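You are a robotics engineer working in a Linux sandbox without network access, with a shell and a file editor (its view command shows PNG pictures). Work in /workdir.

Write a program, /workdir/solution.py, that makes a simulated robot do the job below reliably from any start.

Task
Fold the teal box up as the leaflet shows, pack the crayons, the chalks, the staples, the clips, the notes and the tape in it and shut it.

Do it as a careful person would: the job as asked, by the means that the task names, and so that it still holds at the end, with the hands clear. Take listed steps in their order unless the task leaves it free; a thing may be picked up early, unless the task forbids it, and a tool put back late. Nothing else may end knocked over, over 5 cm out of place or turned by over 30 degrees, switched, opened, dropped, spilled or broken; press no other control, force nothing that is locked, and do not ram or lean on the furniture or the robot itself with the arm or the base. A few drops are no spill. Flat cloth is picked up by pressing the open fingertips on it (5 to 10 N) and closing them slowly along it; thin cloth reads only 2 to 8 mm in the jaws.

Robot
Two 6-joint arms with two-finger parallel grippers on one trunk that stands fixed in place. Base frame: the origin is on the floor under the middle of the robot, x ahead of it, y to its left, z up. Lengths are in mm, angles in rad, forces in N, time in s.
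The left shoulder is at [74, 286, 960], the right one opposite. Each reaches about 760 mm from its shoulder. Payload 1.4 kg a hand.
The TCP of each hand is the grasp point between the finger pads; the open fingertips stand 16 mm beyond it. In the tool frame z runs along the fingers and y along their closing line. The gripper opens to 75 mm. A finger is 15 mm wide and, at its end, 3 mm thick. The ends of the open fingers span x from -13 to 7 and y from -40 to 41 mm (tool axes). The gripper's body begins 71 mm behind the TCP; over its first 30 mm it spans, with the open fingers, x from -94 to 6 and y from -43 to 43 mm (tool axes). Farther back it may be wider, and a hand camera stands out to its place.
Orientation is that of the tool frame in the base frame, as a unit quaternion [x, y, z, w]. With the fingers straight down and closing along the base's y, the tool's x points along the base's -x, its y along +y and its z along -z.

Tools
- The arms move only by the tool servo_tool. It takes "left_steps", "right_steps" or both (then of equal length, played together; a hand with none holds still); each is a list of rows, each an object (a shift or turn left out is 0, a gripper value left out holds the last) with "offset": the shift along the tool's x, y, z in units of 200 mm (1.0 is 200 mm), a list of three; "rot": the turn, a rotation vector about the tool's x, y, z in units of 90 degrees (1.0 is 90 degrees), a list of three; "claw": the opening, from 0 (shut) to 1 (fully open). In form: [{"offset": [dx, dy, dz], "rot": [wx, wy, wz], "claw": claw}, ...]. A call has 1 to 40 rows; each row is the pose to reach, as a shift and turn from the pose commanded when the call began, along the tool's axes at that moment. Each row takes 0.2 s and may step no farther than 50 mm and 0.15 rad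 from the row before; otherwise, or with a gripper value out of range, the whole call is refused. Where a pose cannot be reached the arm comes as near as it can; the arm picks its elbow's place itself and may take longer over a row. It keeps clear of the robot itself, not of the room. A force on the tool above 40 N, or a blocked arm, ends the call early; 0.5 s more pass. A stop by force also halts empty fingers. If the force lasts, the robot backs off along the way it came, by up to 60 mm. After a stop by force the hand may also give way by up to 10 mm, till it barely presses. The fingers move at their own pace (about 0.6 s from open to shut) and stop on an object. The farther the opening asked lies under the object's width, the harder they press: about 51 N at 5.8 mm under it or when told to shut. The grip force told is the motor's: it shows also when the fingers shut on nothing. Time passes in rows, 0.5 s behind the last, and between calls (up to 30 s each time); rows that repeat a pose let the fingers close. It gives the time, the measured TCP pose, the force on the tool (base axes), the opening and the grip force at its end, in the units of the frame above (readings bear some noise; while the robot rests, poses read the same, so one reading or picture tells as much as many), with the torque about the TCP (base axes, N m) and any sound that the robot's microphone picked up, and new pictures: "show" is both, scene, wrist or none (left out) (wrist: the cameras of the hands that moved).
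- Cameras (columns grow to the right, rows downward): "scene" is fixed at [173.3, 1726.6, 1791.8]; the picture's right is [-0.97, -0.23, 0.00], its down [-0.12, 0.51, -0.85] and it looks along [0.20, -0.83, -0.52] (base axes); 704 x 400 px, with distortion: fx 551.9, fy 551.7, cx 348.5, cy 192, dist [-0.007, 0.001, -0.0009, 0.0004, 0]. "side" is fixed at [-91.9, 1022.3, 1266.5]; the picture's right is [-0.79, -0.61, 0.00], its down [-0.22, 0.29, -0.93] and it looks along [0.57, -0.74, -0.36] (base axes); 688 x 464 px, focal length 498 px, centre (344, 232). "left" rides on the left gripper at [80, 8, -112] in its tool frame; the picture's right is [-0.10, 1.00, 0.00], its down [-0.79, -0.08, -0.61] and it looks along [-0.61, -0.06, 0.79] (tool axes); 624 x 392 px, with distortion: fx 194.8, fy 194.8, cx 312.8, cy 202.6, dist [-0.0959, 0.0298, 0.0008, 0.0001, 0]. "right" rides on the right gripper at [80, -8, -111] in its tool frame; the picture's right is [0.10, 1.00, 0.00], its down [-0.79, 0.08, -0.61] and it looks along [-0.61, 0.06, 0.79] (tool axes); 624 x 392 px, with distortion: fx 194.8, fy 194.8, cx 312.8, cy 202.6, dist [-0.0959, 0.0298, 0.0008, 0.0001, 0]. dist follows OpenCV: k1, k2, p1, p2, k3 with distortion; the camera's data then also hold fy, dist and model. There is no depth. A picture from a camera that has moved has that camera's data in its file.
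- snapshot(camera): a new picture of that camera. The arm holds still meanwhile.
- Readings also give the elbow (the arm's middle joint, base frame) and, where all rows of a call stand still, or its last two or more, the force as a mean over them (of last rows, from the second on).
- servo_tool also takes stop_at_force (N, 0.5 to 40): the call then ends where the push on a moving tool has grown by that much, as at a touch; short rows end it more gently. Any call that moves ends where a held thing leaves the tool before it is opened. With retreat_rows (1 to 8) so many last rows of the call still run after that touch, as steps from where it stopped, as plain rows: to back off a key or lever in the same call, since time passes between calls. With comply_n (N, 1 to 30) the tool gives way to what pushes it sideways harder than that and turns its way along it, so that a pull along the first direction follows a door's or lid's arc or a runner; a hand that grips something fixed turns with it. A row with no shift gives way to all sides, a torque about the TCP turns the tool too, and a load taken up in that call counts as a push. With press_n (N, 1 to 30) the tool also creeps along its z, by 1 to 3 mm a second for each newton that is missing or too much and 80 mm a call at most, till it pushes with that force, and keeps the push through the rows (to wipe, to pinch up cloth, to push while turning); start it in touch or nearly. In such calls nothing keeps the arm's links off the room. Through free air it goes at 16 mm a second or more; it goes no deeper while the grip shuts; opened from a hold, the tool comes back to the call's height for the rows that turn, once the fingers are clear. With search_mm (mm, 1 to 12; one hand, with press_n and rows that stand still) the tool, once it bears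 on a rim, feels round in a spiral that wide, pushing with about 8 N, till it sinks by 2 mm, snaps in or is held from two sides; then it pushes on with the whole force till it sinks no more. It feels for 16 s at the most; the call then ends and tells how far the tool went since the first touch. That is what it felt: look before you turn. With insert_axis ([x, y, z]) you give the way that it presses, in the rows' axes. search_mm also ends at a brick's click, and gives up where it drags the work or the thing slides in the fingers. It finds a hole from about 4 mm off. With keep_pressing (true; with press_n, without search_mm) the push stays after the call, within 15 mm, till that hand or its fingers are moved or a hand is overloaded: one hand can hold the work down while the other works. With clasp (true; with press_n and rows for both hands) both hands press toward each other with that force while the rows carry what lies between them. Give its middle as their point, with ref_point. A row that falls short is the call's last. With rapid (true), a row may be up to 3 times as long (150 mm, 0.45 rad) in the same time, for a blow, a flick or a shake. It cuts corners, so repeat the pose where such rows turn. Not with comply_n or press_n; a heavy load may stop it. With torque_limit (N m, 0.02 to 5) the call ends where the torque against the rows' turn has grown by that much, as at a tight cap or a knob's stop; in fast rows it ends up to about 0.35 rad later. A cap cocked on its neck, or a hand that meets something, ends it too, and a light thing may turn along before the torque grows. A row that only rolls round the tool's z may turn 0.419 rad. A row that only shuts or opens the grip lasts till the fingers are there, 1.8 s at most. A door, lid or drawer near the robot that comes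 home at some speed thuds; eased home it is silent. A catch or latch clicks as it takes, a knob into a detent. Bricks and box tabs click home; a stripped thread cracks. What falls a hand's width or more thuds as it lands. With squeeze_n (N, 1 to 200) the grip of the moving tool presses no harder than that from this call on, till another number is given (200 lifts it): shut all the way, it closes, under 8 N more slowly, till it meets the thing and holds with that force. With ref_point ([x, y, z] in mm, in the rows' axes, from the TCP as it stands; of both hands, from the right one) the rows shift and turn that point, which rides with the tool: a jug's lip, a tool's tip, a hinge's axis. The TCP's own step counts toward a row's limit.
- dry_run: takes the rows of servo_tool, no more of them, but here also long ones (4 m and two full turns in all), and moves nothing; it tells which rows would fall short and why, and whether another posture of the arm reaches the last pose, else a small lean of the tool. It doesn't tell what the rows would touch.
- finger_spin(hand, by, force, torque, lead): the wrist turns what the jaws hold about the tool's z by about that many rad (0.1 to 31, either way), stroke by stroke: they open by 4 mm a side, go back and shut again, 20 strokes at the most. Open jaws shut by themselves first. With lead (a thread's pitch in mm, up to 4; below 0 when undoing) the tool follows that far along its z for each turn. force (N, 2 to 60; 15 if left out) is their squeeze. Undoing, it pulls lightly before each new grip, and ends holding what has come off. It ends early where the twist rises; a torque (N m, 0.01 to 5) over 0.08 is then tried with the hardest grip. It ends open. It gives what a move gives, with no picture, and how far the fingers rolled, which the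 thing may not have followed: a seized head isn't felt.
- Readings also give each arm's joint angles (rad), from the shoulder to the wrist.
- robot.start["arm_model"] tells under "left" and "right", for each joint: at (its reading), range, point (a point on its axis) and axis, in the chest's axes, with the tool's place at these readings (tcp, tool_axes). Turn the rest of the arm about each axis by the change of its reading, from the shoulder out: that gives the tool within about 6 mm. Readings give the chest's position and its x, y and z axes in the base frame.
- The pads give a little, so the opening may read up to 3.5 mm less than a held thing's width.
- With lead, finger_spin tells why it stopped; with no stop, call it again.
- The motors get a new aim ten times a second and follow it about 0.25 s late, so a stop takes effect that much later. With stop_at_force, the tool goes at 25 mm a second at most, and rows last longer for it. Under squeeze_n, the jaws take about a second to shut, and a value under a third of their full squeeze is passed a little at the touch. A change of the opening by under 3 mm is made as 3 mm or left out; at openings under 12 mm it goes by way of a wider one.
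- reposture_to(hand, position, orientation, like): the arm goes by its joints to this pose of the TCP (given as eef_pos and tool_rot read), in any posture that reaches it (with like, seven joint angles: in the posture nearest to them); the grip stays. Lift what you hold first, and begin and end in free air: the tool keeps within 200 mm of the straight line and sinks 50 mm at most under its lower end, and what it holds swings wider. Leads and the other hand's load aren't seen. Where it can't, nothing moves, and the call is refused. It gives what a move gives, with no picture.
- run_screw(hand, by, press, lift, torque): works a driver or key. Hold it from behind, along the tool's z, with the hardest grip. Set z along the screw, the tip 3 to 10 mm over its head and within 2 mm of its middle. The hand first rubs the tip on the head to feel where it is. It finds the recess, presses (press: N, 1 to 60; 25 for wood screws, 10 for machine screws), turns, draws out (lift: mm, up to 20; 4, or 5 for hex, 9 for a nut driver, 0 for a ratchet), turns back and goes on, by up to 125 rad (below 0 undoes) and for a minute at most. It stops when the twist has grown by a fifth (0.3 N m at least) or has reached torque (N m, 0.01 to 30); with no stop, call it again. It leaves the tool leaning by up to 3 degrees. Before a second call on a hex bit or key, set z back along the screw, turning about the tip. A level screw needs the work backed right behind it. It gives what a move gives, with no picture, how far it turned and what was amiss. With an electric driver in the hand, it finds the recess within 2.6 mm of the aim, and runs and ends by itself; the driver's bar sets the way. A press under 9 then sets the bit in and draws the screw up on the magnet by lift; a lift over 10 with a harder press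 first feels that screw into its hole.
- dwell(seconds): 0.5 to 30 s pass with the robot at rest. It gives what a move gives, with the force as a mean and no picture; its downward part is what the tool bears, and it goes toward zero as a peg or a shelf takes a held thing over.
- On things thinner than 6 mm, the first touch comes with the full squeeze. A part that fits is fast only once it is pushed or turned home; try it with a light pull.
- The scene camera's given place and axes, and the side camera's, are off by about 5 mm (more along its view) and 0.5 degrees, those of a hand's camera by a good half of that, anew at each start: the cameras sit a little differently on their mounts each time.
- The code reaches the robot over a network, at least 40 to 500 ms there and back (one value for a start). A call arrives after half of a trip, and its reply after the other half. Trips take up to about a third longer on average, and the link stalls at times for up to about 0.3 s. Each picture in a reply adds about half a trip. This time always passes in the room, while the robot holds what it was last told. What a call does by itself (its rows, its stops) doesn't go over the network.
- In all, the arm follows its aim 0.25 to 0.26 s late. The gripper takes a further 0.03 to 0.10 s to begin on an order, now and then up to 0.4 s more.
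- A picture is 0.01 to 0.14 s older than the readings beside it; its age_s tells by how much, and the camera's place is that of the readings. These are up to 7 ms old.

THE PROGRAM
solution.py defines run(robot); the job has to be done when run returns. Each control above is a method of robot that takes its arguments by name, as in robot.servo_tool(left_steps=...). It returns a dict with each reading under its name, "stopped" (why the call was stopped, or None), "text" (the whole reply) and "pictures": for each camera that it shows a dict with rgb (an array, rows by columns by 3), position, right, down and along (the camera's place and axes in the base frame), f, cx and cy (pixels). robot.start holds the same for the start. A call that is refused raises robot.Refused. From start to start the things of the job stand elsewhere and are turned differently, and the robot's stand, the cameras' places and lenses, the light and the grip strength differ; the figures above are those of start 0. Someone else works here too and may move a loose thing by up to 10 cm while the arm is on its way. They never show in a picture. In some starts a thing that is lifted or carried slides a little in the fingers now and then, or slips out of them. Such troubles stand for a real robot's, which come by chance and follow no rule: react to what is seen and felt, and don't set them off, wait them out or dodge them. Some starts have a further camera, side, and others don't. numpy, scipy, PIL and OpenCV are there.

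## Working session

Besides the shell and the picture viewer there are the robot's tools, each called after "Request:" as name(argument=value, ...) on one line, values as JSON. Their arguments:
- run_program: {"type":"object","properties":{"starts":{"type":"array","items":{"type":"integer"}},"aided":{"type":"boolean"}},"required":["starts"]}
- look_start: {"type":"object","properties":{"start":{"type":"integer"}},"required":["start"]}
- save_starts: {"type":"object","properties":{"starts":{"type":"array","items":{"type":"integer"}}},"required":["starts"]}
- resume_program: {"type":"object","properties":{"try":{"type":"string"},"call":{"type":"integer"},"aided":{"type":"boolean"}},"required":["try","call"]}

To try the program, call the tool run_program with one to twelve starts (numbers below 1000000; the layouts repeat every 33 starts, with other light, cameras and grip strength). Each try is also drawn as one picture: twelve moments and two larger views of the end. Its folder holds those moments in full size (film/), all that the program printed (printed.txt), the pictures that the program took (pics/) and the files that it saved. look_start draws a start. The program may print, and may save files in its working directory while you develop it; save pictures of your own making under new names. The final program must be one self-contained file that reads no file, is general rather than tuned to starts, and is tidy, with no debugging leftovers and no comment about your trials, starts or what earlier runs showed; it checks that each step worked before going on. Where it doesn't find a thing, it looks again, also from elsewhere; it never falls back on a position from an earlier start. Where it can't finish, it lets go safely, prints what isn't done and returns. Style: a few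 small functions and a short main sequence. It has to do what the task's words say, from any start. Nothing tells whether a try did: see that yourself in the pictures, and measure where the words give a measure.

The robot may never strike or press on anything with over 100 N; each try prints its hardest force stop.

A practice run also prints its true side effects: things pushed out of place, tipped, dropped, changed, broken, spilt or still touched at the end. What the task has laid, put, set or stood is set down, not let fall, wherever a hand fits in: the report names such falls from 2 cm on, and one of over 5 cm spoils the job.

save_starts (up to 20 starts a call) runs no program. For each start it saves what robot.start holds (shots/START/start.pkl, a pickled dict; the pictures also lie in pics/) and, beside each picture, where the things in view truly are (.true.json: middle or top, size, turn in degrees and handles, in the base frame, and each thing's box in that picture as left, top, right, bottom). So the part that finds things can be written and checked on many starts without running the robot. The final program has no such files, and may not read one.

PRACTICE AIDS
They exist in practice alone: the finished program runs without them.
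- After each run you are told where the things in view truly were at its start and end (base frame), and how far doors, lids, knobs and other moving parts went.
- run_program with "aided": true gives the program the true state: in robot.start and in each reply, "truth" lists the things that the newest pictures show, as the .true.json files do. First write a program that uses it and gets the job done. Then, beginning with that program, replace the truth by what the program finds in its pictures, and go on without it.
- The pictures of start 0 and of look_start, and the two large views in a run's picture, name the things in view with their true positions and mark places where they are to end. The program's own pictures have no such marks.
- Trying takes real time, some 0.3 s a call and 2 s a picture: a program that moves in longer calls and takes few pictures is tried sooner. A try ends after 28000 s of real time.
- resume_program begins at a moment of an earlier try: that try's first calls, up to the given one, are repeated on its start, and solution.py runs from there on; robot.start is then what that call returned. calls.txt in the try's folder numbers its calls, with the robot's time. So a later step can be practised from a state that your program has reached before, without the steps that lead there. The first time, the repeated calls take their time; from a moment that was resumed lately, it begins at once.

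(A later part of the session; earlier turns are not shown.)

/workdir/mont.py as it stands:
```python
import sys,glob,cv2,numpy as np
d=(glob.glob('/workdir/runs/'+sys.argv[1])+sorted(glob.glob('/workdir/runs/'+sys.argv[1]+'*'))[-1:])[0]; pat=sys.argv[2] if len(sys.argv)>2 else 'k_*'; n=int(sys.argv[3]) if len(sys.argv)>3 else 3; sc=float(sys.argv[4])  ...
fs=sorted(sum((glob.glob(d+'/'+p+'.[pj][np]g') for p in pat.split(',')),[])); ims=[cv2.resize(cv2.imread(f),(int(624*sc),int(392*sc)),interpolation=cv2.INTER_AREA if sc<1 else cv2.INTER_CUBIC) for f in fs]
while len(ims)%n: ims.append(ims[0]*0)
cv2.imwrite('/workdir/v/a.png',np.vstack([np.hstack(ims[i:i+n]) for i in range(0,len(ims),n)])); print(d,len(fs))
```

```bash
cd /workdir; for s in 12 24 7 31 50 33 63 25; do echo "=== $s"; grep -E "^[0-9]+ (hook \[.*\] \[|edge|tuck|home)|lower_lid|choose hold \[  0. -75" runs/094_start$s/log.txt | sed -E 's/ F \[/ F[/; s/(wt|fw|iw|lfe|rfe|lbe|rbe|ls|rs|llw|rlw):[0-9]+ //g; s/ +/ /g' | cut -c1-150 | head -${N:-17}; done
```

```text
=== 12
 left choose hold [ 0. -75. 42.] cost 16 16
#### 786 lower_lid
802 hook [62. 49.] [ 0.1 -0.6 -4.7] l [ 0.1 57.3 53.8] F[0.9 2.1 3.6] o 61.9 bw:91 lid:60 lf:70 box 334,165,741 -10 t0
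807 edge 65 0.78 [ 5.6 -8.5 2.8] share 0.28 r [ -0.9 -114. 73.3] F[ 0.7 1.3 -2.2] o 45.4 bw:91 lid:61 lf:70 box 334,165,741 -10 t0
809 tuck [ 0.1 2.4 -2.5] [63. 49.] r [ 7.4 -83.8 68.5] F[-2.7 -2.8 1.5] o 45.4 lf:70 bw:91 lid:61 box 334,165,741 -10 t0
811 tuck [1.9 6.7 5.9] [65. 62.] r [ 8.8 -68.1 60.9] F[-1.3 -9.1 4.4] o 45.2 lf:105 lid:60 bw:90 box 332,157,741 -10 t0
813 tuck [-2. 7.4 17.8] [72. 59.] r [ 4.9 -67.6 59.9] F[ -0.8 -10.8 7.9] o 44.8 lf:100 bw:90 lid:66 box 332,159,741 -9 t0
815 tuck [-3.2 -0.8 -1.5] [67. 54.] r [ 5. -122.7 67.2] F[-0. 0.8 -0.3] o 45.4 bw:89 lid:66 lf:71 box 332,159,741 -9 t0
820 edge 48 0.75 [ -0. -10.9 0.1] share 0.22 r [ -2.4 -114.6 72.7] F[ 1.3 0. -0.2] o 45.4 bw:88 lid:61 lf:71 box 332,159,741 -9 t0
825 edge 49 0.70 [ 1.3 -13.4 2.3] share 0.28 r [ -2.2 -114.6 73. ] F[ 1.7 0.1 -0.7] o 45.4 bw:90 lid:71 lf:71 box 332,159,741 -9 t0
830 edge 48 0.71 [-0.2 -9.2 -0.6] share 0.23 r [ -2.2 -114.6 73. ] F[ 1.2 0.2 -1.4] o 45.4 bw:90 lid:74 lf:71 box 332,159,741 -9 t0
835 edge 47 0.72 [ 0.7 -9.4 -1.4] share 0.25 r [ -2.2 -114.5 73.1] F[ 1. 0.8 -1.1] o 45.4 bw:90 lid:74 lf:71 box 332,159,741 -9 t0
840 edge 47 0.72 [ 0.1 -9.7 -0.9] share 0.26 r [ -3. -114.1 73.1] F[ 1.2 0.2 -0.5] o 45.4 bw:90 lid:74 lf:71 box 332,159,741 -9 t0
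845 edge 47 0.71 [-0.2 -9.5 -0.9] share 0.28 r [ -3.2 -114.3 73.3] F[ 1.2 0. -0.7] o 45.4 bw:90 lid:74 lf:71 box 332,159,741 -9 t0
#### 856 lower_lid
875 hook [52. 80.] [ -0.7 -10.6 13. ] l [-0.7 41.8 75.1] F[1.5 2.3 8.5] o 74.2 lid:70 lf:71 bw:89 box 332,159,741 -9 t0
880 edge 73 0.78 [2.4 0.3 3.6] share 0.29 r [ -0.9 -113.6 73.6] F[ 1.2 0.8 -1.6] o 45.4 lid:70 lf:71 bw:90 box 332,159,741 -9 t0
=== 24
#### 859 lower_lid
875 hook [63. 56.] [-2.4 -5. -4. ] l [-2.4 51.7 55.3] F[1.5 1.7 3.6] o 64.6 bw:91 lid:64 lf:71 box 374,134,741 -8 t0
880 edge 50 0.73 [ 1.5 0.4 -1.5] share 0.28 r [ -1.6 -114. 71.5] F[ 1.3 0.8 -1.1] o 44.8 bw:91 lid:65 lf:71 box 374,134,741 -8 t0
885 edge 50 0.76 [ 2.6 0. -0.4] share 0.26 r [ -1.3 -113.9 72.2] F[ 1.1 1.1 -0.3] o 44.8 bw:91 lid:79 lf:68 box 374,134,741 -8 t0
890 edge 50 0.73 [ 2.8 -2.2 -0. ] share 0.27 r [ -1.2 -114.7 71.8] F[ 1.1 0.8 -0.7] o 44.8 bw:91 lid:80 lf:65 box 374,134,741 -8 t0
895 edge 50 0.74 [ 2.6 -2.6 0.3] share 0.27 r [ -1.2 -114.7 71.8] F[ 0.8 1.5 -1.9] o 44.8 bw:91 lid:80 lf:65 box 374,134,741 -8 t0
900 edge 50 0.71 [ 2.3 -2.6 0.5] share 0.27 r [ -1.2 -114.7 71.8] F[ 0.5 1.1 -0.7] o 44.8 bw:91 lid:80 lf:65 box 374,133,741 -8 t0
905 edge 51 0.76 [ 3.6 -5. 1.6] share 0.26 r [ -1.2 -114.7 71.8] F[ 1.5 1. -1.1] o 44.8 bw:91 lid:80 lf:65 box 374,133,741 -8 t0
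910 edge 50 0.73 [ 2.4 -2.7 0.7] share 0.25 r [ -1.2 -114.7 72.3] F[ 0.7 0.8 -1. ] o 44.8 bw:91 lid:80 lf:65 box 374,133,741 -8 t0
#### 921 lower_lid
940 hook [52. 79.] [ -1.9 -10.1 12.2] l [-1.9 42.3 74.3] F[1.3 2.4 9.4] o 74.6 lid:60 lf:65 bw:90 box 374,133,741 -8 t0
945 edge 62 0.70 [ 3.1 0.8 -0.4] share 0.33 r [ 0.9 -112.9 74.6] F[ 1.1 -0.5 1.1] o 44.8 lid:60 bw:90 lf:65 box 374,133,741 -8 t0
947 tuck [-0.8 2.5 -2.4] [52. 80.] r [ 4.4 -72.8 75.1] F[-2.6 -2.9 2. ] o 44.8 lid:60 lf:71 bw:90 box 374,133,741 -8 t0
949 tuck [-0.9 4.3 -6.6] [51. 81.] r [ 4.1 -61. 45.7] F[-0.3 -7.1 1.4] o 44.8 lid:58 lf:72 bw:91 box 374,134,741 -8 t0
951 tuck [-1.7 4.3 -8.6] [54. 81.] r [ 3.3 -61.1 30.6] F[-1.3 -7.3 1.7] o 44.8 lid:67 lf:72 bw:91 box 374,134,741 -8 t0
953 tuck [-0.7 5.4 -3.7] [57. 80.] r [ 4.3 -62. 31.5] F[-1.8 -5.2 0.3] o 44.8 lid:67 lf:72 bw:91 box 374,134,741 -8 t0
955 tuck [-1.8 -0.9 -2.1] [59. 78.] r [ 4. -90.3 39.3] F[ 0.8 0.7 -1. ] o 44.8 lid:66 lf:70 bw:91 box 374,134,741 -8 t0
=== 7
 left choose hold [ 0. -75. 42.] cost 16 16
#### 801 lower_lid
817 hook [58. 46.] [ 0.5 3.4 -3.8] l [ 0.5 61.4 54.7] F[0.7 5.1 4.9] o 61.7 bw:91 lf:71 lid:69 box 347,124,741 -12 t0
822 edge 71 0.73 [-1.1 0.3 0.7] share 0.24 r [ 0.4 -114.2 73.7] F[ 1.4 1.1 -1.4] o 44.9 bw:91 lf:69 lid:70 box 346,121,741 -12 t0
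827 edge 49 0.74 [-1.8 1. 0.5] share 0.25 r [ 0.4 -114.2 73.7] F[ 0.6 1.2 -1.6] o 44.9 bw:90 lf:69 lid:68 box 346,120,741 -12 t0
832 edge 48 0.67 [-2.4 -0.9 -1.7] share 0.22 r [ -0.1 -114.6 73.4] F[ 2. 0.8 -2.1] o 44.9 bw:91 lf:64 lid:80 box 345,118,741 -12 t0
837 edge 48 0.65 [-3.6 -2.4 -1. ] share 0.22 r [ -0.3 -114.7 73.5] F[ 1. 0.4 -1.3] o 44.9 bw:91 lf:60 lid:82 box 345,116,741 -12 t0
842 edge 48 0.70 [-2. -3.6 -1.4] share 0.19 r [ -0.1 -114.6 73.9] F[ 1.3 1.3 -1.5] o 44.9 bw:91 lf:60 lid:82 box 345,116,741 -12 t0
847 edge 48 0.68 [-3.1 -3.9 -1.5] share 0.19 r [ -0.7 -115. 73.5] F[ 1.4 1. -1.1] o 44.9 bw:91 lf:60 lid:82 box 345,115,741 -12 t0
852 edge 48 0.72 [-2.8 -4.3 -2. ] share 0.22 r [ -0.7 -115. 73.5] F[ 0.1 1.4 -1.3] o 44.9 bw:91 lf:60 lid:82 box 344,115,741 -12 t0
 left choose hold [ 0. -75. 42.] cost 16 16
#### 866 lower_lid
883 hook [59. 61.] [-2.6 -4.5 -0.8] l [-2.6 50.8 59.4] F[0.5 1.7 2.4] o 69.0 lf:60 bw:88 lid:72 box 345,117,741 -12 t0
888 edge 50 0.70 [-3.9 11.2 -3.2] share 0.25 r [ 0.6 -115.9 72.8] F[ 1.2 1.6 -1.6] o 44.9 bw:88 lid:72 lf:60 box 345,116,741 -12 t0
893 edge 51 0.71 [-0.9 4.9 1.4] share 0.20 r [ 0.6 -115.9 72.8] F[ 1.1 -0.1 -2.1] o 44.9 bw:91 lid:83 lf:55 box 345,116,741 -12 t0
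898 edge 51 0.73 [0.1 3.5 0.7] share 0.21 r [ 0.7 -115.8 73.2] F[ 1.2 0.4 -1.7] o 44.9 bw:91 lid:83 lf:52 box 345,115,741 -12 t0
903 edge 51 0.72 [-0.1 1.6 1.2] share 0.19 r [ 0.2 -116.2 72.9] F[ 1.8 0.6 -1.2] o 44.9 bw:91 lid:83 lf:52 box 345,115,741 -12 t0
=== 31
 left choose hold [ 0. -75. 42.] cost 16 16
#### 779 lower_lid
795 hook [49. 55.] [-1.4 3.2 6.2] l [-1.4 60.3 65.3] F[-2.9 7.2 12. ] o 65.2 lid:77 bw:69 lf:69 box 351,-1,741 -6 t0
800 edge 58 0.66 [-1.2 4.1 1.1] share 0.31 r [ -2.9 -113.2 74.4] F[ 1.8 -0.2 -1.4] o 44.5 lid:77 bw:69 lf:69 box 351,-2,741 -6 t0
805 edge 57 0.53 [-0.1 -2.8 0.4] share 0.27 r [ -2.9 -113.2 74.4] F[ 0.9 0.9 -0.8] o 44.5 lid:77 bw:68 lf:69 box 350,-10,741 -6 t0
810 edge 61 0.41 [ 1.1 -5.8 0.1] share 0.28 r [ -2.5 -113.7 74.4] F[ 1.2 0.9 -0.7] o 44.5 lid:81 bw:69 lf:69 box 350,-13,741 -7 t0
812 tuck [-4. 1.1 -2. ] [62. 61.] r [ -0.9 -78.9 76.5] F[-0. -0.8 0.7] o 44.5 lid:81 lf:69 bw:69 box 350,-14,741 -7 t0
814 tuck [-7.5 2.2 15.5] [54. 69.] r [ -4.6 -69.9 68.1] F[ -2. -11.7 9.3] o 44.2 lid:71 lf:69 bw:73 box 350,-16,741 -7 t0
816 tuck [1.4 0.3 3.6] [54. 67.] r [ 5.6 -118.6 68. ] F[-2.3 1.9 1.6] o 44.5 lid:71 bw:72 lf:69 box 351,-15,741 -7 t0
821 edge 55 0.64 [-0.9 -6.2 -0.1] share 0.25 r [ -2.5 -114. 75.3] F[ 1.4 -1. -1.2] o 44.5 lid:73 bw:70 lf:69 box 351,-15,741 -7 t0
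826 edge 55 0.56 [-0.5 -6.3 -0.3] share 0.27 r [ -2.7 -113.8 75.3] F[ 1.8 -0.3 -1. ] o 44.5 lid:74 bw:70 lf:69 box 350,-16,741 -7 t0
831 edge 62 0.55 [-0.8 -8.7 0.5] share 0.24 r [ -2.7 -113.7 75.7] F[ 0.2 -1. -1.7] o 44.5 lid:81 bw:70 lf:69 box 350,-18,741 -7 t0
833 tuck [-3.6 2.2 -1.8] [64. 64.] r [ -2.4 -81.5 74.6] F[-0.4 -1.1 1.6] o 44.5 lid:81 lf:69 bw:70 box 350,-18,741 -7 t0
835 tuck [-7.7 -0.7 -7.7] [56. 71.] r [ -6.7 -75.8 45.4] F[-1.9 -8.6 1.7] o 44.8 lid:73 bw:70 lf:69 box 350,-21,741 -7 t0
837 tuck [-4.9 1. -9.5] [66. 74.] r [ -4.1 -74. 30.6] F[-1.7 -7.8 1.4] o 44.8 lid:71 bw:79 lf:69 box 350,-20,741 -7 t0
839 tuck [-4.1 2.7 -7.1] [71. 74.] r [ -3.2 -74.4 28.9] F[-2. -5.2 0.5] o 44.8 lid:73 bw:82 lf:69 box 350,-19,741 -7 t0
841 tuck [ 0.8 -0. -0.5] [72. 73.] r [ 2.3 -98.9 41.7] F[-0.1 1.7 -1.1] o 44.5 lid:76 lf:69 bw:81 box 350,-20,741 -7 t0
=== 50
#### 788 lower_lid
804 hook [50. 64.] [ 5.4 -0.2 9.2] l [ 0.5 55.1 70.1] F[-0.8 6.7 10.9] o 69.5 lid:77 bw:70 lf:70 box 366,22,741 14 t0
809 edge 57 0.66 [ 0.4 1.6 -5.2] share 0.30 r [ -0.8 -114.9 71.7] F[-1.2 0.5 0.1] o 44.8 lid:77 bw:70 lf:70 box 366,21,741 14 t0
814 edge 57 0.72 [ 0.3 -7.5 -4.8] share 0.26 r [ -0.3 -114.9 71.9] F[-1.6 1.3 0.4] o 44.8 lid:77 bw:69 lf:70 box 368,12,741 15 t0
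819 edge 51 0.69 [ -0.6 -14. -2. ] share 0.24 r [ -0.2 -114.8 72.2] F[-1.8 1.2 0.6] o 44.8 lid:82 bw:69 lf:70 box 368,7,741 15 t0
824 edge 51 0.69 [ -0.3 -14. -2.2] share 0.21 r [ -0.2 -114.8 72.2] F[-0.6 0.8 0.8] o 44.8 lid:82 bw:69 lf:70 box 368,7,741 15 t0
829 edge 63 0.64 [ -1.1 -14.7 -2.5] share 0.19 r [ -0.5 -114.7 71.5] F[-1.9 1.3 1.2] o 44.8 lid:83 bw:69 lf:70 box 368,6,741 15 t0
831 tuck [-2.1 1.9 -4.3] [62. 74.] r [ -0.4 -88. 65.9] F[ 4.2 -2.2 -2.4] o 44.8 lid:83 lf:70 bw:68 box 368,6,741 15 t0
833 tuck [-5.2 5.3 -4.3] [54. 77.] r [ -4. -75.6 45.8] F[ 1. -10.1 0.9] o 45.0 lid:76 bw:68 lf:70 box 368,5,741 15 t0
835 tuck [-4.7 6. -7.7] [62. 82.] r [ -3.6 -75. 29.3] F[-2.5 -6.6 2.4] o 45.0 lid:71 bw:79 lf:70 box 368,5,741 15 t0
837 tuck [-4.9 6.8 -4.3] [67. 84.] r [ -3.8 -76.2 28.8] F[-3.5 -2.8 0.5] o 45.0 lid:67 lf:70 bw:86 box 368,5,741 15 t0
839 tuck [ 1.2 0.7 -0.7] [68. 83.] r [ 3.3 -104. 38.5] F[ 0.5 -0.1 -0.6] o 44.8 lid:70 bw:85 lf:70 box 368,5,741 15 t0
843 home l [-3.7 45.3 43.9] F[ 1.2 4.3 22.7] o 63.3 lid:121 bw:48 lf:53 box 368,1,741 15 t0
#### 870 lower_lid
892 hook [55. 69.] [ 5.3 -4.5 5. ] l [ 0. 49. 67.1] F[ 2. -1.7 1.7] o 73.3 lid:109 lf:59 bw:53 box 421,2,741 23 t0
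897 edge 59 0.57 [-20.7 -12.8 2.1] share 0.26 r [ 0.2 -114.3 73.5] F[-2.2 1.8 1. ] o 44.8 lid:108 bw:52 lf:59 box 421,2,741 23 t0
902 edge 58 0.55 [-15. -10.2 -0.6] share 0.22 r [ 0.2 -114.3 73.5] F[-1.8 2.8 0.7] o 44.8 lid:115 bw:53 lf:59 box 421,2,741 23 t0
=== 33
 left choose hold [ 0. -75. 42.] cost 16 16
#### 1118 lower_lid
1134 hook [61. 58.] [ 0.3 -4.2 -3.3] l [ 0.3 52.1 56.3] F[-0.8 1.3 3.8] o 67.8 bw:91 lid:59 lf:72 box 324,68,741 -10 t0
1139 edge 63 0.75 [ 8.1 -11.8 1.7] share 0.28 r [ -0.6 -114.7 72. ] F[ 1. -0.4 -0.3] o 45.3 bw:91 lid:60 lf:72 box 324,67,741 -10 t0
1141 tuck [ 1.5 1.6 -3.1] [62. 59.] r [ 11.7 -86.4 72.2] F[-0.4 -1. 1.7] o 45.3 lf:72 bw:91 lid:60 box 324,67,741 -10 t0
1143 tuck [ 4.9 4.5 -7.9] [64. 68.] r [ 14.8 -73.5 46.2] F[-0.9 -6.9 0.4] o 45.6 lid:60 bw:90 lf:81 box 321,63,741 -10 t0
1145 tuck [ 5.4 4.4 -12.1] [70. 67.] r [ 15.4 -73.6 28.9] F[-0.8 -6.5 1.7] o 44.4 lid:66 bw:91 lf:87 box 321,63,741 -10 t0
1147 tuck [ 5. 4.4 -7.7] [70. 67.] r [ 15. -75.6 29.3] F[-2.2 -4.8 2.5] o 44.1 lid:66 bw:91 lf:88 box 321,62,741 -10 t0
1149 tuck [ 1.6 -1.9 -6.6] [76. 67.] r [ 12.6 -104. 36.5] F[ 1. 1.2 -2.8] o 45.0 lid:72 bw:90 lf:43 box 321,62,741 -10 t0
1153 home l [ 1.6 38.2 40.6] F[-2.8 5.2 21.1] o 61.8 bw:91 lid:88 lf:8 box 321,60,741 -10 t0
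 left choose hold [ 0. -75. 42.] cost 17 17
#### 1186 lower_lid
1202 hook [57. 67.] [ -2.6 -10.3 5.2] l [-2.6 45.9 64.8] F[-0.1 0.6 3.6] o 67.2 lid:62 bw:80 lf:33 box 318,63,741 -8 t0
1207 edge 51 0.53 [ 1.9 -20.4 -0.2] share 0.26 r [ -0.3 -113.7 72.8] F[ 1. -0. -0.4] o 45.3 lid:63 bw:81 lf:33 box 318,63,741 -9 t0
1212 edge 55 0.72 [ 2.5 -24.3 2.8] share 0.25 r [ -1.5 -113.6 72.6] F[ 1. -0.9 -1.7] o 45.3 bw:85 lf:33 lid:76 box 318,63,741 -9 t0
1217 edge 74 0.78 [ 2.5 -24.6 3.7] share 0.30 r [ -1.5 -113.6 72.6] F[ 1.5 -0.6 -2.1] o 45.3 bw:86 lf:33 lid:80 box 318,63,741 -8 t0
1222 edge 67 0.80 [ 3.1 -25.1 3.2] share 0.26 r [ -1.5 -113.6 72.6] F[ 0.9 0.6 -2.1] o 45.3 bw:85 lf:33 lid:74 box 318,63,741 -8 t0
=== 63
 left choose hold [ 0. -75. 42.] cost 16 16
#### 1166 lower_lid
1182 hook [49. 61.] [-2.3 0.5 9. ] l [-2.3 56.4 68.8] F[ 1.9 7.2 11.3] o 67.3 lid:78 bw:68 lf:70 box 373,70,741 -9 t0
1187 edge 46 0.66 [ -1.1 0.2 -10.9] share 0.34 r [ -1.8 -113.9 71.6] F[ 1.8 0.5 -1.4] o 45.5 lid:78 bw:67 lf:70 box 373,69,741 -9 t0
1192 edge 49 0.72 [-3.8 -6.6 -6.1] share 0.27 r [ -1.8 -113.9 71.6] F[ 1.5 0.7 -1.2] o 45.5 lid:86 bw:67 lf:70 box 373,68,741 -9 t0
1197 edge 48 0.69 [-3.5 -7.1 -6.7] share 0.27 r [ -1.8 -113.9 71.6] F[-0.4 0. -0.8] o 45.5 lid:86 bw:66 lf:70 box 373,67,741 -9 t0
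1202 edge 48 0.73 [-3.7 -5.3 -7.8] share 0.31 r [ -1. -114.3 72.3] F[ 0.8 0.9 -0.6] o 45.5 lid:87 bw:66 lf:70 box 373,66,741 -9 t0
1207 edge 48 0.72 [-3.6 -8.2 -7.2] share 0.28 r [ -1.6 -114.5 72. ] F[ 0.3 1. -1.3] o 45.5 lid:88 bw:65 lf:70 box 373,65,741 -9 t0
1212 edge 49 0.73 [ -2.4 -12.2 -4.6] share 0.27 r [ -1.6 -114.5 72. ] F[-0.1 -0.1 -0.8] o 45.5 lid:88 bw:64 lf:70 box 373,64,741 -9 t0
1217 edge 48 0.73 [-3.6 -9.5 -7.6] share 0.30 r [ -1.6 -114.5 72. ] F[ 0.9 1.6 -1.4] o 45.5 lid:90 bw:64 lf:70 box 373,64,741 -9 t0
 left choose hold [ 0. -75. 42.] cost 16 16
#### 1228 lower_lid
1247 hook [47. 80.] [-0.8 -5.1 18.7] l [-0.8 47.3 80.8] F[-1.3 1.1 7.8] o 74.6 lid:66 bw:78 lf:70 box 368,39,741 -10 t0
1252 edge 54 0.66 [-2.2 4.4 -7.6] share 0.31 r [ -0.8 -114.1 72.3] F[ 1. 0.1 -0.8] o 45.5 lid:67 bw:77 lf:70 box 368,39,741 -10 t0
1257 edge 57 0.66 [-3.3 2.5 -7.3] share 0.32 r [ -1.5 -114.3 72. ] F[ 0.5 0.9 -1.5] o 45.5 lid:68 bw:78 lf:70 box 368,38,741 -10 t0
1262 edge 62 0.74 [-3.8 3.6 -7.4] share 0.31 r [ -1.2 -114.2 72.6] F[ 1.6 -0. -1. ] o 45.5 lid:73 bw:79 lf:70 box 368,37,741 -10 t0
1264 tuck [ 1.4 1.2 -2.8] [57. 81.] r [ -1.3 -70.6 66.7] F[-0.2 -1.4 2.5] o 45.5 lid:73 lf:70 bw:79 box 367,37,741 -10 t0
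=== 25
 left choose hold [ 0. -75. 42.] cost 23 16
#### 734 lower_lid
750 hook [62. 53.] [-1. -2. -4.9] l [-1. 55.2 54.1] F[0.3 2.7 2. ] o 64.7 bw:91 lid:61 lf:70 box 355,114,741 -5 t0
755 edge 64 0.74 [ 1. -6.5 -3.8] share 0.20 r [ -0.5 -114.5 70.8] F[ 1.8 1. -1.6] o 44.9 bw:91 lid:61 lf:70 box 355,112,741 -5 t0
757 tuck [ 4.4 1.9 -2.4] [64. 55.] r [ 8.8 -80.9 64.6] F[-1. -1.7 1.6] o 44.9 lf:70 bw:91 lid:62 box 354,112,741 -5 t0
759 tuck [ 3.5 4.2 -4.8] [66. 62.] r [ 7.4 -68.2 43.9] F[-1. -8.3 1.3] o 44.9 lf:108 lid:62 bw:90 box 353,109,741 -5 t0
761 tuck [ 3.6 5. -10. ] [75. 59.] r [ 7.5 -67.6 25.7] F[-2.8 -6.9 0.7] o 44.9 lf:115 bw:90 lid:71 box 353,109,741 -5 t0
763 tuck [ 3.8 6.1 -7.3] [81. 59.] r [ 7.7 -68.4 24.4] F[-0.1 -3.6 -0.9] o 44.7 lf:120 bw:90 lid:76 box 353,109,741 -5 t0
765 tuck [-1.4 -0.6 -2.9] [85. 57.] r [ 3.8 -97.3 34.9] F[ 1.4 2. -1.4] o 44.9 bw:89 lf:94 lid:83 box 353,109,741 -5 t0
769 home l [-1.2 44.9 34.2] F[-1.3 4.6 18.8] o 58.9 bw:91 lid:92 lf:88 box 353,107,741 -5 t0
```

```bash
cd /workdir; python3 mont.py 094_start24 'k_880*,k_945*' 2 1; cp v/a.png v/b1.png; python3 mont.py 094_start12 'k_807*,k_820*' 2 1;  cp v/a.png v/b2.png; python3 mont.py 094_start7 'k_822*,k_827*' 2 1; python3 -c "
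import cv2,numpy as np
cv2.imwrite('v/a.png',np.vstack([cv2.imread(f'v/{f}.png') for f in ('b1','b2','a')]))"
```

```text
/workdir/runs/094_start24 2
/workdir/runs/094_start12 2
/workdir/runs/094_start7 2
```

View /workdir/v/a.png

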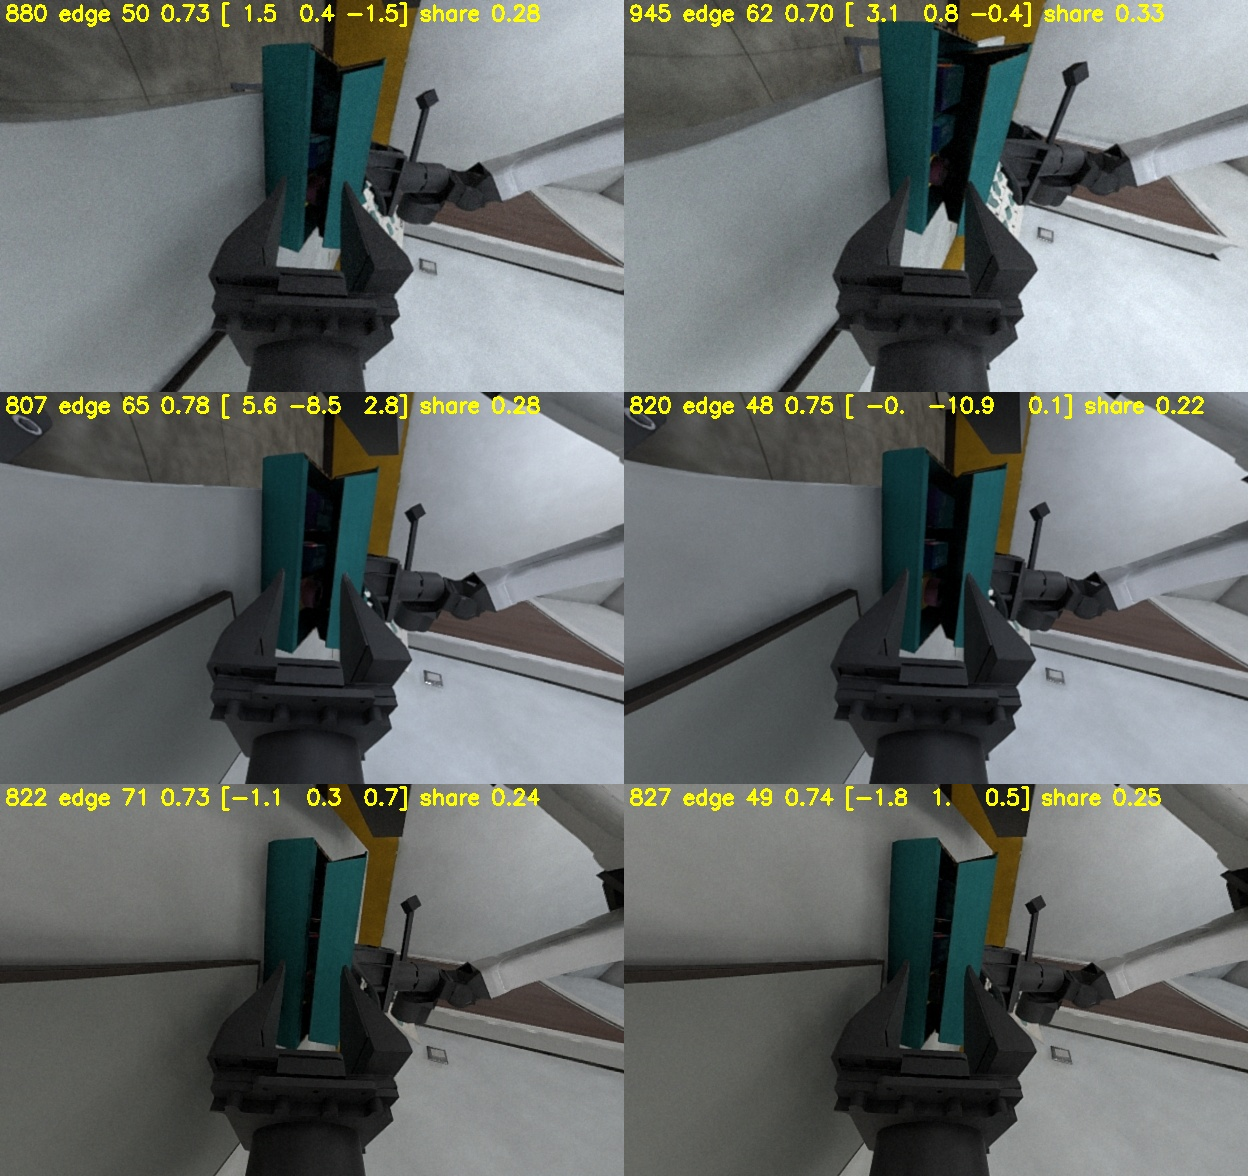

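```bash
cd /workdir; for s in 094_start31 094_start50 094_start63 094_start25 094_start24 094_start12 094_start7 094_start33 093_start20 093_start28 093_start37 093_start47 093_start34; do echo "=== $s"; grep -E "^[0-9]+ (hook )|lower_lid" -B1 runs/$s/log.txt | grep -E "hook|see|lower" | sed -E 's/ F \[/ F[/; s/(wt|fw|iw|lfe|rfe|ls|rs|llw|rlw|lw|rw):[0-9]+ //g; s/ +/ /g; s/d\[.*\|//' | cut -c1-150 | awk '/lower_lid/{n++} n<=1' | tail -5 | sed -n '1p;2p;4p;5p'; done;  python3 mont.py 094_start31 'k_79[0-9]*' 3 0.8
```

```text
=== 094_start31
789 seel ok 0.77/0.03  lf:69 lid:3 box 351,-2,741 -6 t0
791 hook [17. 53.] l [-3.1 85.9 80.1] F[-0.8 4.7 4.4] o 62.4 lid:72 bw:55 lf:69 box 351,-1,741 -6 t0
793 hook [17. 53.] l [-3.1 85.9 80.1] F[-0.8 4.7 4.4] o 62.4 lid:72 bw:55 lf:69 box 351,-1,741 -6 t0
795 hook [49. 55.] [-1.4 3.2 6.2] l [-1.4 60.3 65.3] F[-2.9 7.2 12. ] o 65.2 lid:77 bw:69 lf:69 box 351,-1,741 -6 t0
=== 094_start50
798 seel ok 0.79/0.03  lf:70 lid:9 box 366,21,741 14 t0
800 hook [18. 58.] l [ 0.2 83.8 84.6] F[-2.3 6.8 3.5] o 62.5 lid:75 bw:52 lf:70 box 366,22,741 14 t0
802 hook [18. 58.] l [ 0.2 83.8 84.6] F[-2.3 6.8 3.5] o 62.5 lid:75 bw:52 lf:70 box 366,22,741 14 t0
804 hook [50. 64.] [ 5.4 -0.2 9.2] l [ 0.5 55.1 70.1] F[-0.8 6.7 10.9] o 69.5 lid:77 bw:70 lf:70 box 366,22,741 14 t0
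=== 094_start63
1176 seel ok 0.72/0.02  lf:71 lid:-2 box 373,73,741 -8 t0
1178 hook [17. 56.] l [-2.4 84.9 82.9] F[2.3 5.8 3.8] o 62.5 lid:75 bw:51 lf:70 box 373,70,741 -9 t0
1180 hook [17. 56.] l [-2.4 84.9 82.9] F[2.3 5.8 3.8] o 62.5 lid:75 bw:52 lf:70 box 373,70,741 -9 t0
1182 hook [49. 61.] [-2.3 0.5 9. ] l [-2.3 56.4 68.8] F[ 1.9 7.2 11.3] o 67.3 lid:78 bw:68 lf:70 box 373,70,741 -9 t0
=== 094_start25
744 seel ok 0.81/0.03  lf:70 lid:2 box 355,114,741 -5 t0
746 hook [24. 53.] l [-1.6 80.1 76.6] F[2.1 3.5 0.5] o 64.5 lid:25 bw:91 rbe:90 box 355,114,741 -5 t0
748 hook [24. 53.] l [-1.6 80.1 76.6] F[2.1 3.5 0.5] o 64.5 lid:25 bw:91 rbe:90 box 355,114,741 -5 t0
750 hook [62. 53.] [-1. -2. -4.9] l [-1. 55.2 54.1] F[0.3 2.7 2. ] o 64.7 bw:91 lid:61 lf:70 box 355,114,741 -5 t0
=== 094_start24
869 seel ok 0.82/0.03  lf:71 box 374,134,741 -8 t0
871 hook [27. 54.] l [-4.2 76.9 76.4] F[ 2.8 2.6 -0.7] o 64.6 lid:32 bw:88 lbe:89 box 374,134,741 -8 t0
873 hook [27. 54.] l [-4.2 76.9 76.4] F[ 2.8 2.6 -0.7] o 64.6 lid:32 bw:89 lbe:89 box 374,134,741 -8 t0
875 hook [63. 56.] [-2.4 -5. -4. ] l [-2.4 51.7 55.3] F[1.5 1.7 3.6] o 64.6 bw:91 lid:64 lf:71 box 374,134,741 -8 t0
=== 094_start12
796 seel ok 0.86/0.05  lf:70 lid:-1 box 334,165,741 -10 t0
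798 hook [22. 51.] l [-0.9 81.9 76.6] F[ 2. 5.6 -1.1] o 61.6 lid:24 bw:91 lbe:90 box 334,165,741 -10 t0
800 hook [22. 51.] l [-0.9 81.9 76.6] F[ 2. 5.6 -1.1] o 61.6 lid:24 bw:91 lbe:90 box 334,165,741 -10 t0
802 hook [62. 49.] [ 0.1 -0.6 -4.7] l [ 0.1 57.3 53.8] F[0.9 2.1 3.6] o 61.9 bw:91 lid:60 lf:70 box 334,165,741 -10 t0
=== 094_start7
811 seel BAD 0.00/0.05  lf:71 box 347,124,741 -12 t0
813 hook [18. 51.] l [-1.9 84.7 77.4] F[1.5 6.2 0.9] o 61.4 lid:22 bw:91 lbe:90 box 347,124,741 -12 t0
815 hook [18. 51.] l [-1.9 84.7 77.4] F[1.5 6.2 0.9] o 61.4 lid:22 bw:91 lbe:90 box 347,124,741 -12 t0
817 hook [58. 46.] [ 0.5 3.4 -3.8] l [ 0.5 61.4 54.7] F[0.7 5.1 4.9] o 61.7 bw:91 lf:71 lid:69 lbe:90 box 347,124,741 -12 t0
=== 094_start33
1128 seel ok 0.87/0.03  lf:72 box 324,67,741 -10 t0
1130 hook [22. 55.] l [-0.4 80.9 79.5] F[1.2 4.3 1.1] o 64.5 lid:21 bw:91 lbe:90 box 324,68,741 -10 t0
1132 hook [22. 55.] l [-0.4 80.9 79.5] F[1.2 4.3 1.1] o 64.5 lid:21 bw:91 lbe:90 box 324,68,741 -10 t0
1134 hook [61. 58.] [ 0.3 -4.2 -3.3] l [ 0.3 52.1 56.3] F[-0.8 1.3 3.8] o 67.8 bw:91 lid:59 lf:72 box 324,68,741 -10 t0
=== 093_start20
921 seel ok 0.86/0.04  lf:64 box 346,-18,741 5 t0
923 hook [18. 52.] l [ 1.3 85.1 79.5] F[-2.5 4.2 1. ] o 61.5 lid:21 bw:91 lbe:90 box 346,-18,741 5 t0
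925 hook [18. 52.] l [ 1.3 85.1 79.5] F[-2.5 4.2 1. ] o 61.5 lid:21 bw:91 lbe:90 box 346,-18,741 5 t0
927 hook [65. 51.] [ 2.6 -0. -4.4] l [ 2.6 55.3 51.4] F[-1.8 3.8 3.5] o 64.7 bw:91 lf:66 lid:67 box 346,-18,741 5 t0
=== 093_start28
946 seel BAD 0.73/0.05  lf:71 box 354,-12,741 -1 t0
948 hook [19. 53.] l [-0.1 83.4 80. ] F[-1.6 4.5 1.7] o 61.6 lid:20 bw:91 lbe:90 box 354,-12,741 -1 t0
950 hook [19. 53.] l [-0.1 83.4 80. ] F[-1.6 4.5 1.7] o 61.6 lid:20 bw:91 lbe:90 box 354,-12,741 -1 t0
952 hook [65. 52.] [ 0.7 -0.4 -3.5] l [ 0.7 54.5 52.6] F[-1.2 3.6 3. ] o 64.7 lf:71 bw:91 lid:69 lbe:90 box 354,-12,741 -1 t0
=== 093_start37
880 seel ok 0.94/0.02  lf:66 box 365,82,741 12 t0
882 hook [19. 50.] l [-1.2 84.7 77.1] F[-0.2 4.4 1.4] o 61.6 lid:25 bw:91 lbe:90 box 365,82,741 12 t0
884 hook [19. 50.] l [-1.2 84.7 77.1] F[-0.2 4.4 1.4] o 61.6 lid:25 bw:91 lbe:90 box 365,82,741 12 t0
886 hook [65. 47.] [-0.2 2. -4.7] l [-0.2 58.2 50.7] F[-0.2 2.5 3.1] o 61.6 lf:66 bw:91 lid:71 box 365,82,741 12 t0
=== 093_start47
1010 seel ok 0.91/0.02  lf:63 lid:6 box 321,35,741 2 t0
1012 hook [20. 50.] l [ 0.2 83.9 76.8] F[-0. 3.3 1.9] o 61.5 lid:24 bw:91 lbe:90 box 321,35,741 2 t0
1014 hook [20. 50.] l [ 0.2 83.9 76.8] F[-0. 3.3 1.9] o 61.5 lid:24 bw:91 lbe:90 box 321,35,741 2 t0
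1016 hook [63. 46.] [ 0.6 3. -3.4] l [ 0.6 59.3 52. ] F[-0.1 4.5 5.8] o 61.8 lf:69 bw:91 lid:70 lbe:90 box 321,35,741 2 t0
=== 093_start34
976 seel ok 0.74/0.04  lf:67 box 308,164,741 -2 t0
978 hook [20. 53.] l [-1.3 82.5 79. ] F[1.3 3.9 0.7] o 61.8 lid:21 bw:91 lbe:90 box 308,164,741 -2 t0
980 hook [20. 53.] l [-1.3 82.5 79. ] F[1.3 3.9 0.7] o 61.8 lid:21 bw:91 lbe:90 box 308,164,741 -2 t0
982 hook [66. 53.] [-0.2 -2. -4.6] l [-0.2 53.1 51.3] F[0.6 3.4 3.2] o 64.8 bw:91 lid:62 lf:67 box 308,164,741 -2 t0
/workdir/runs/094_start31 4
```

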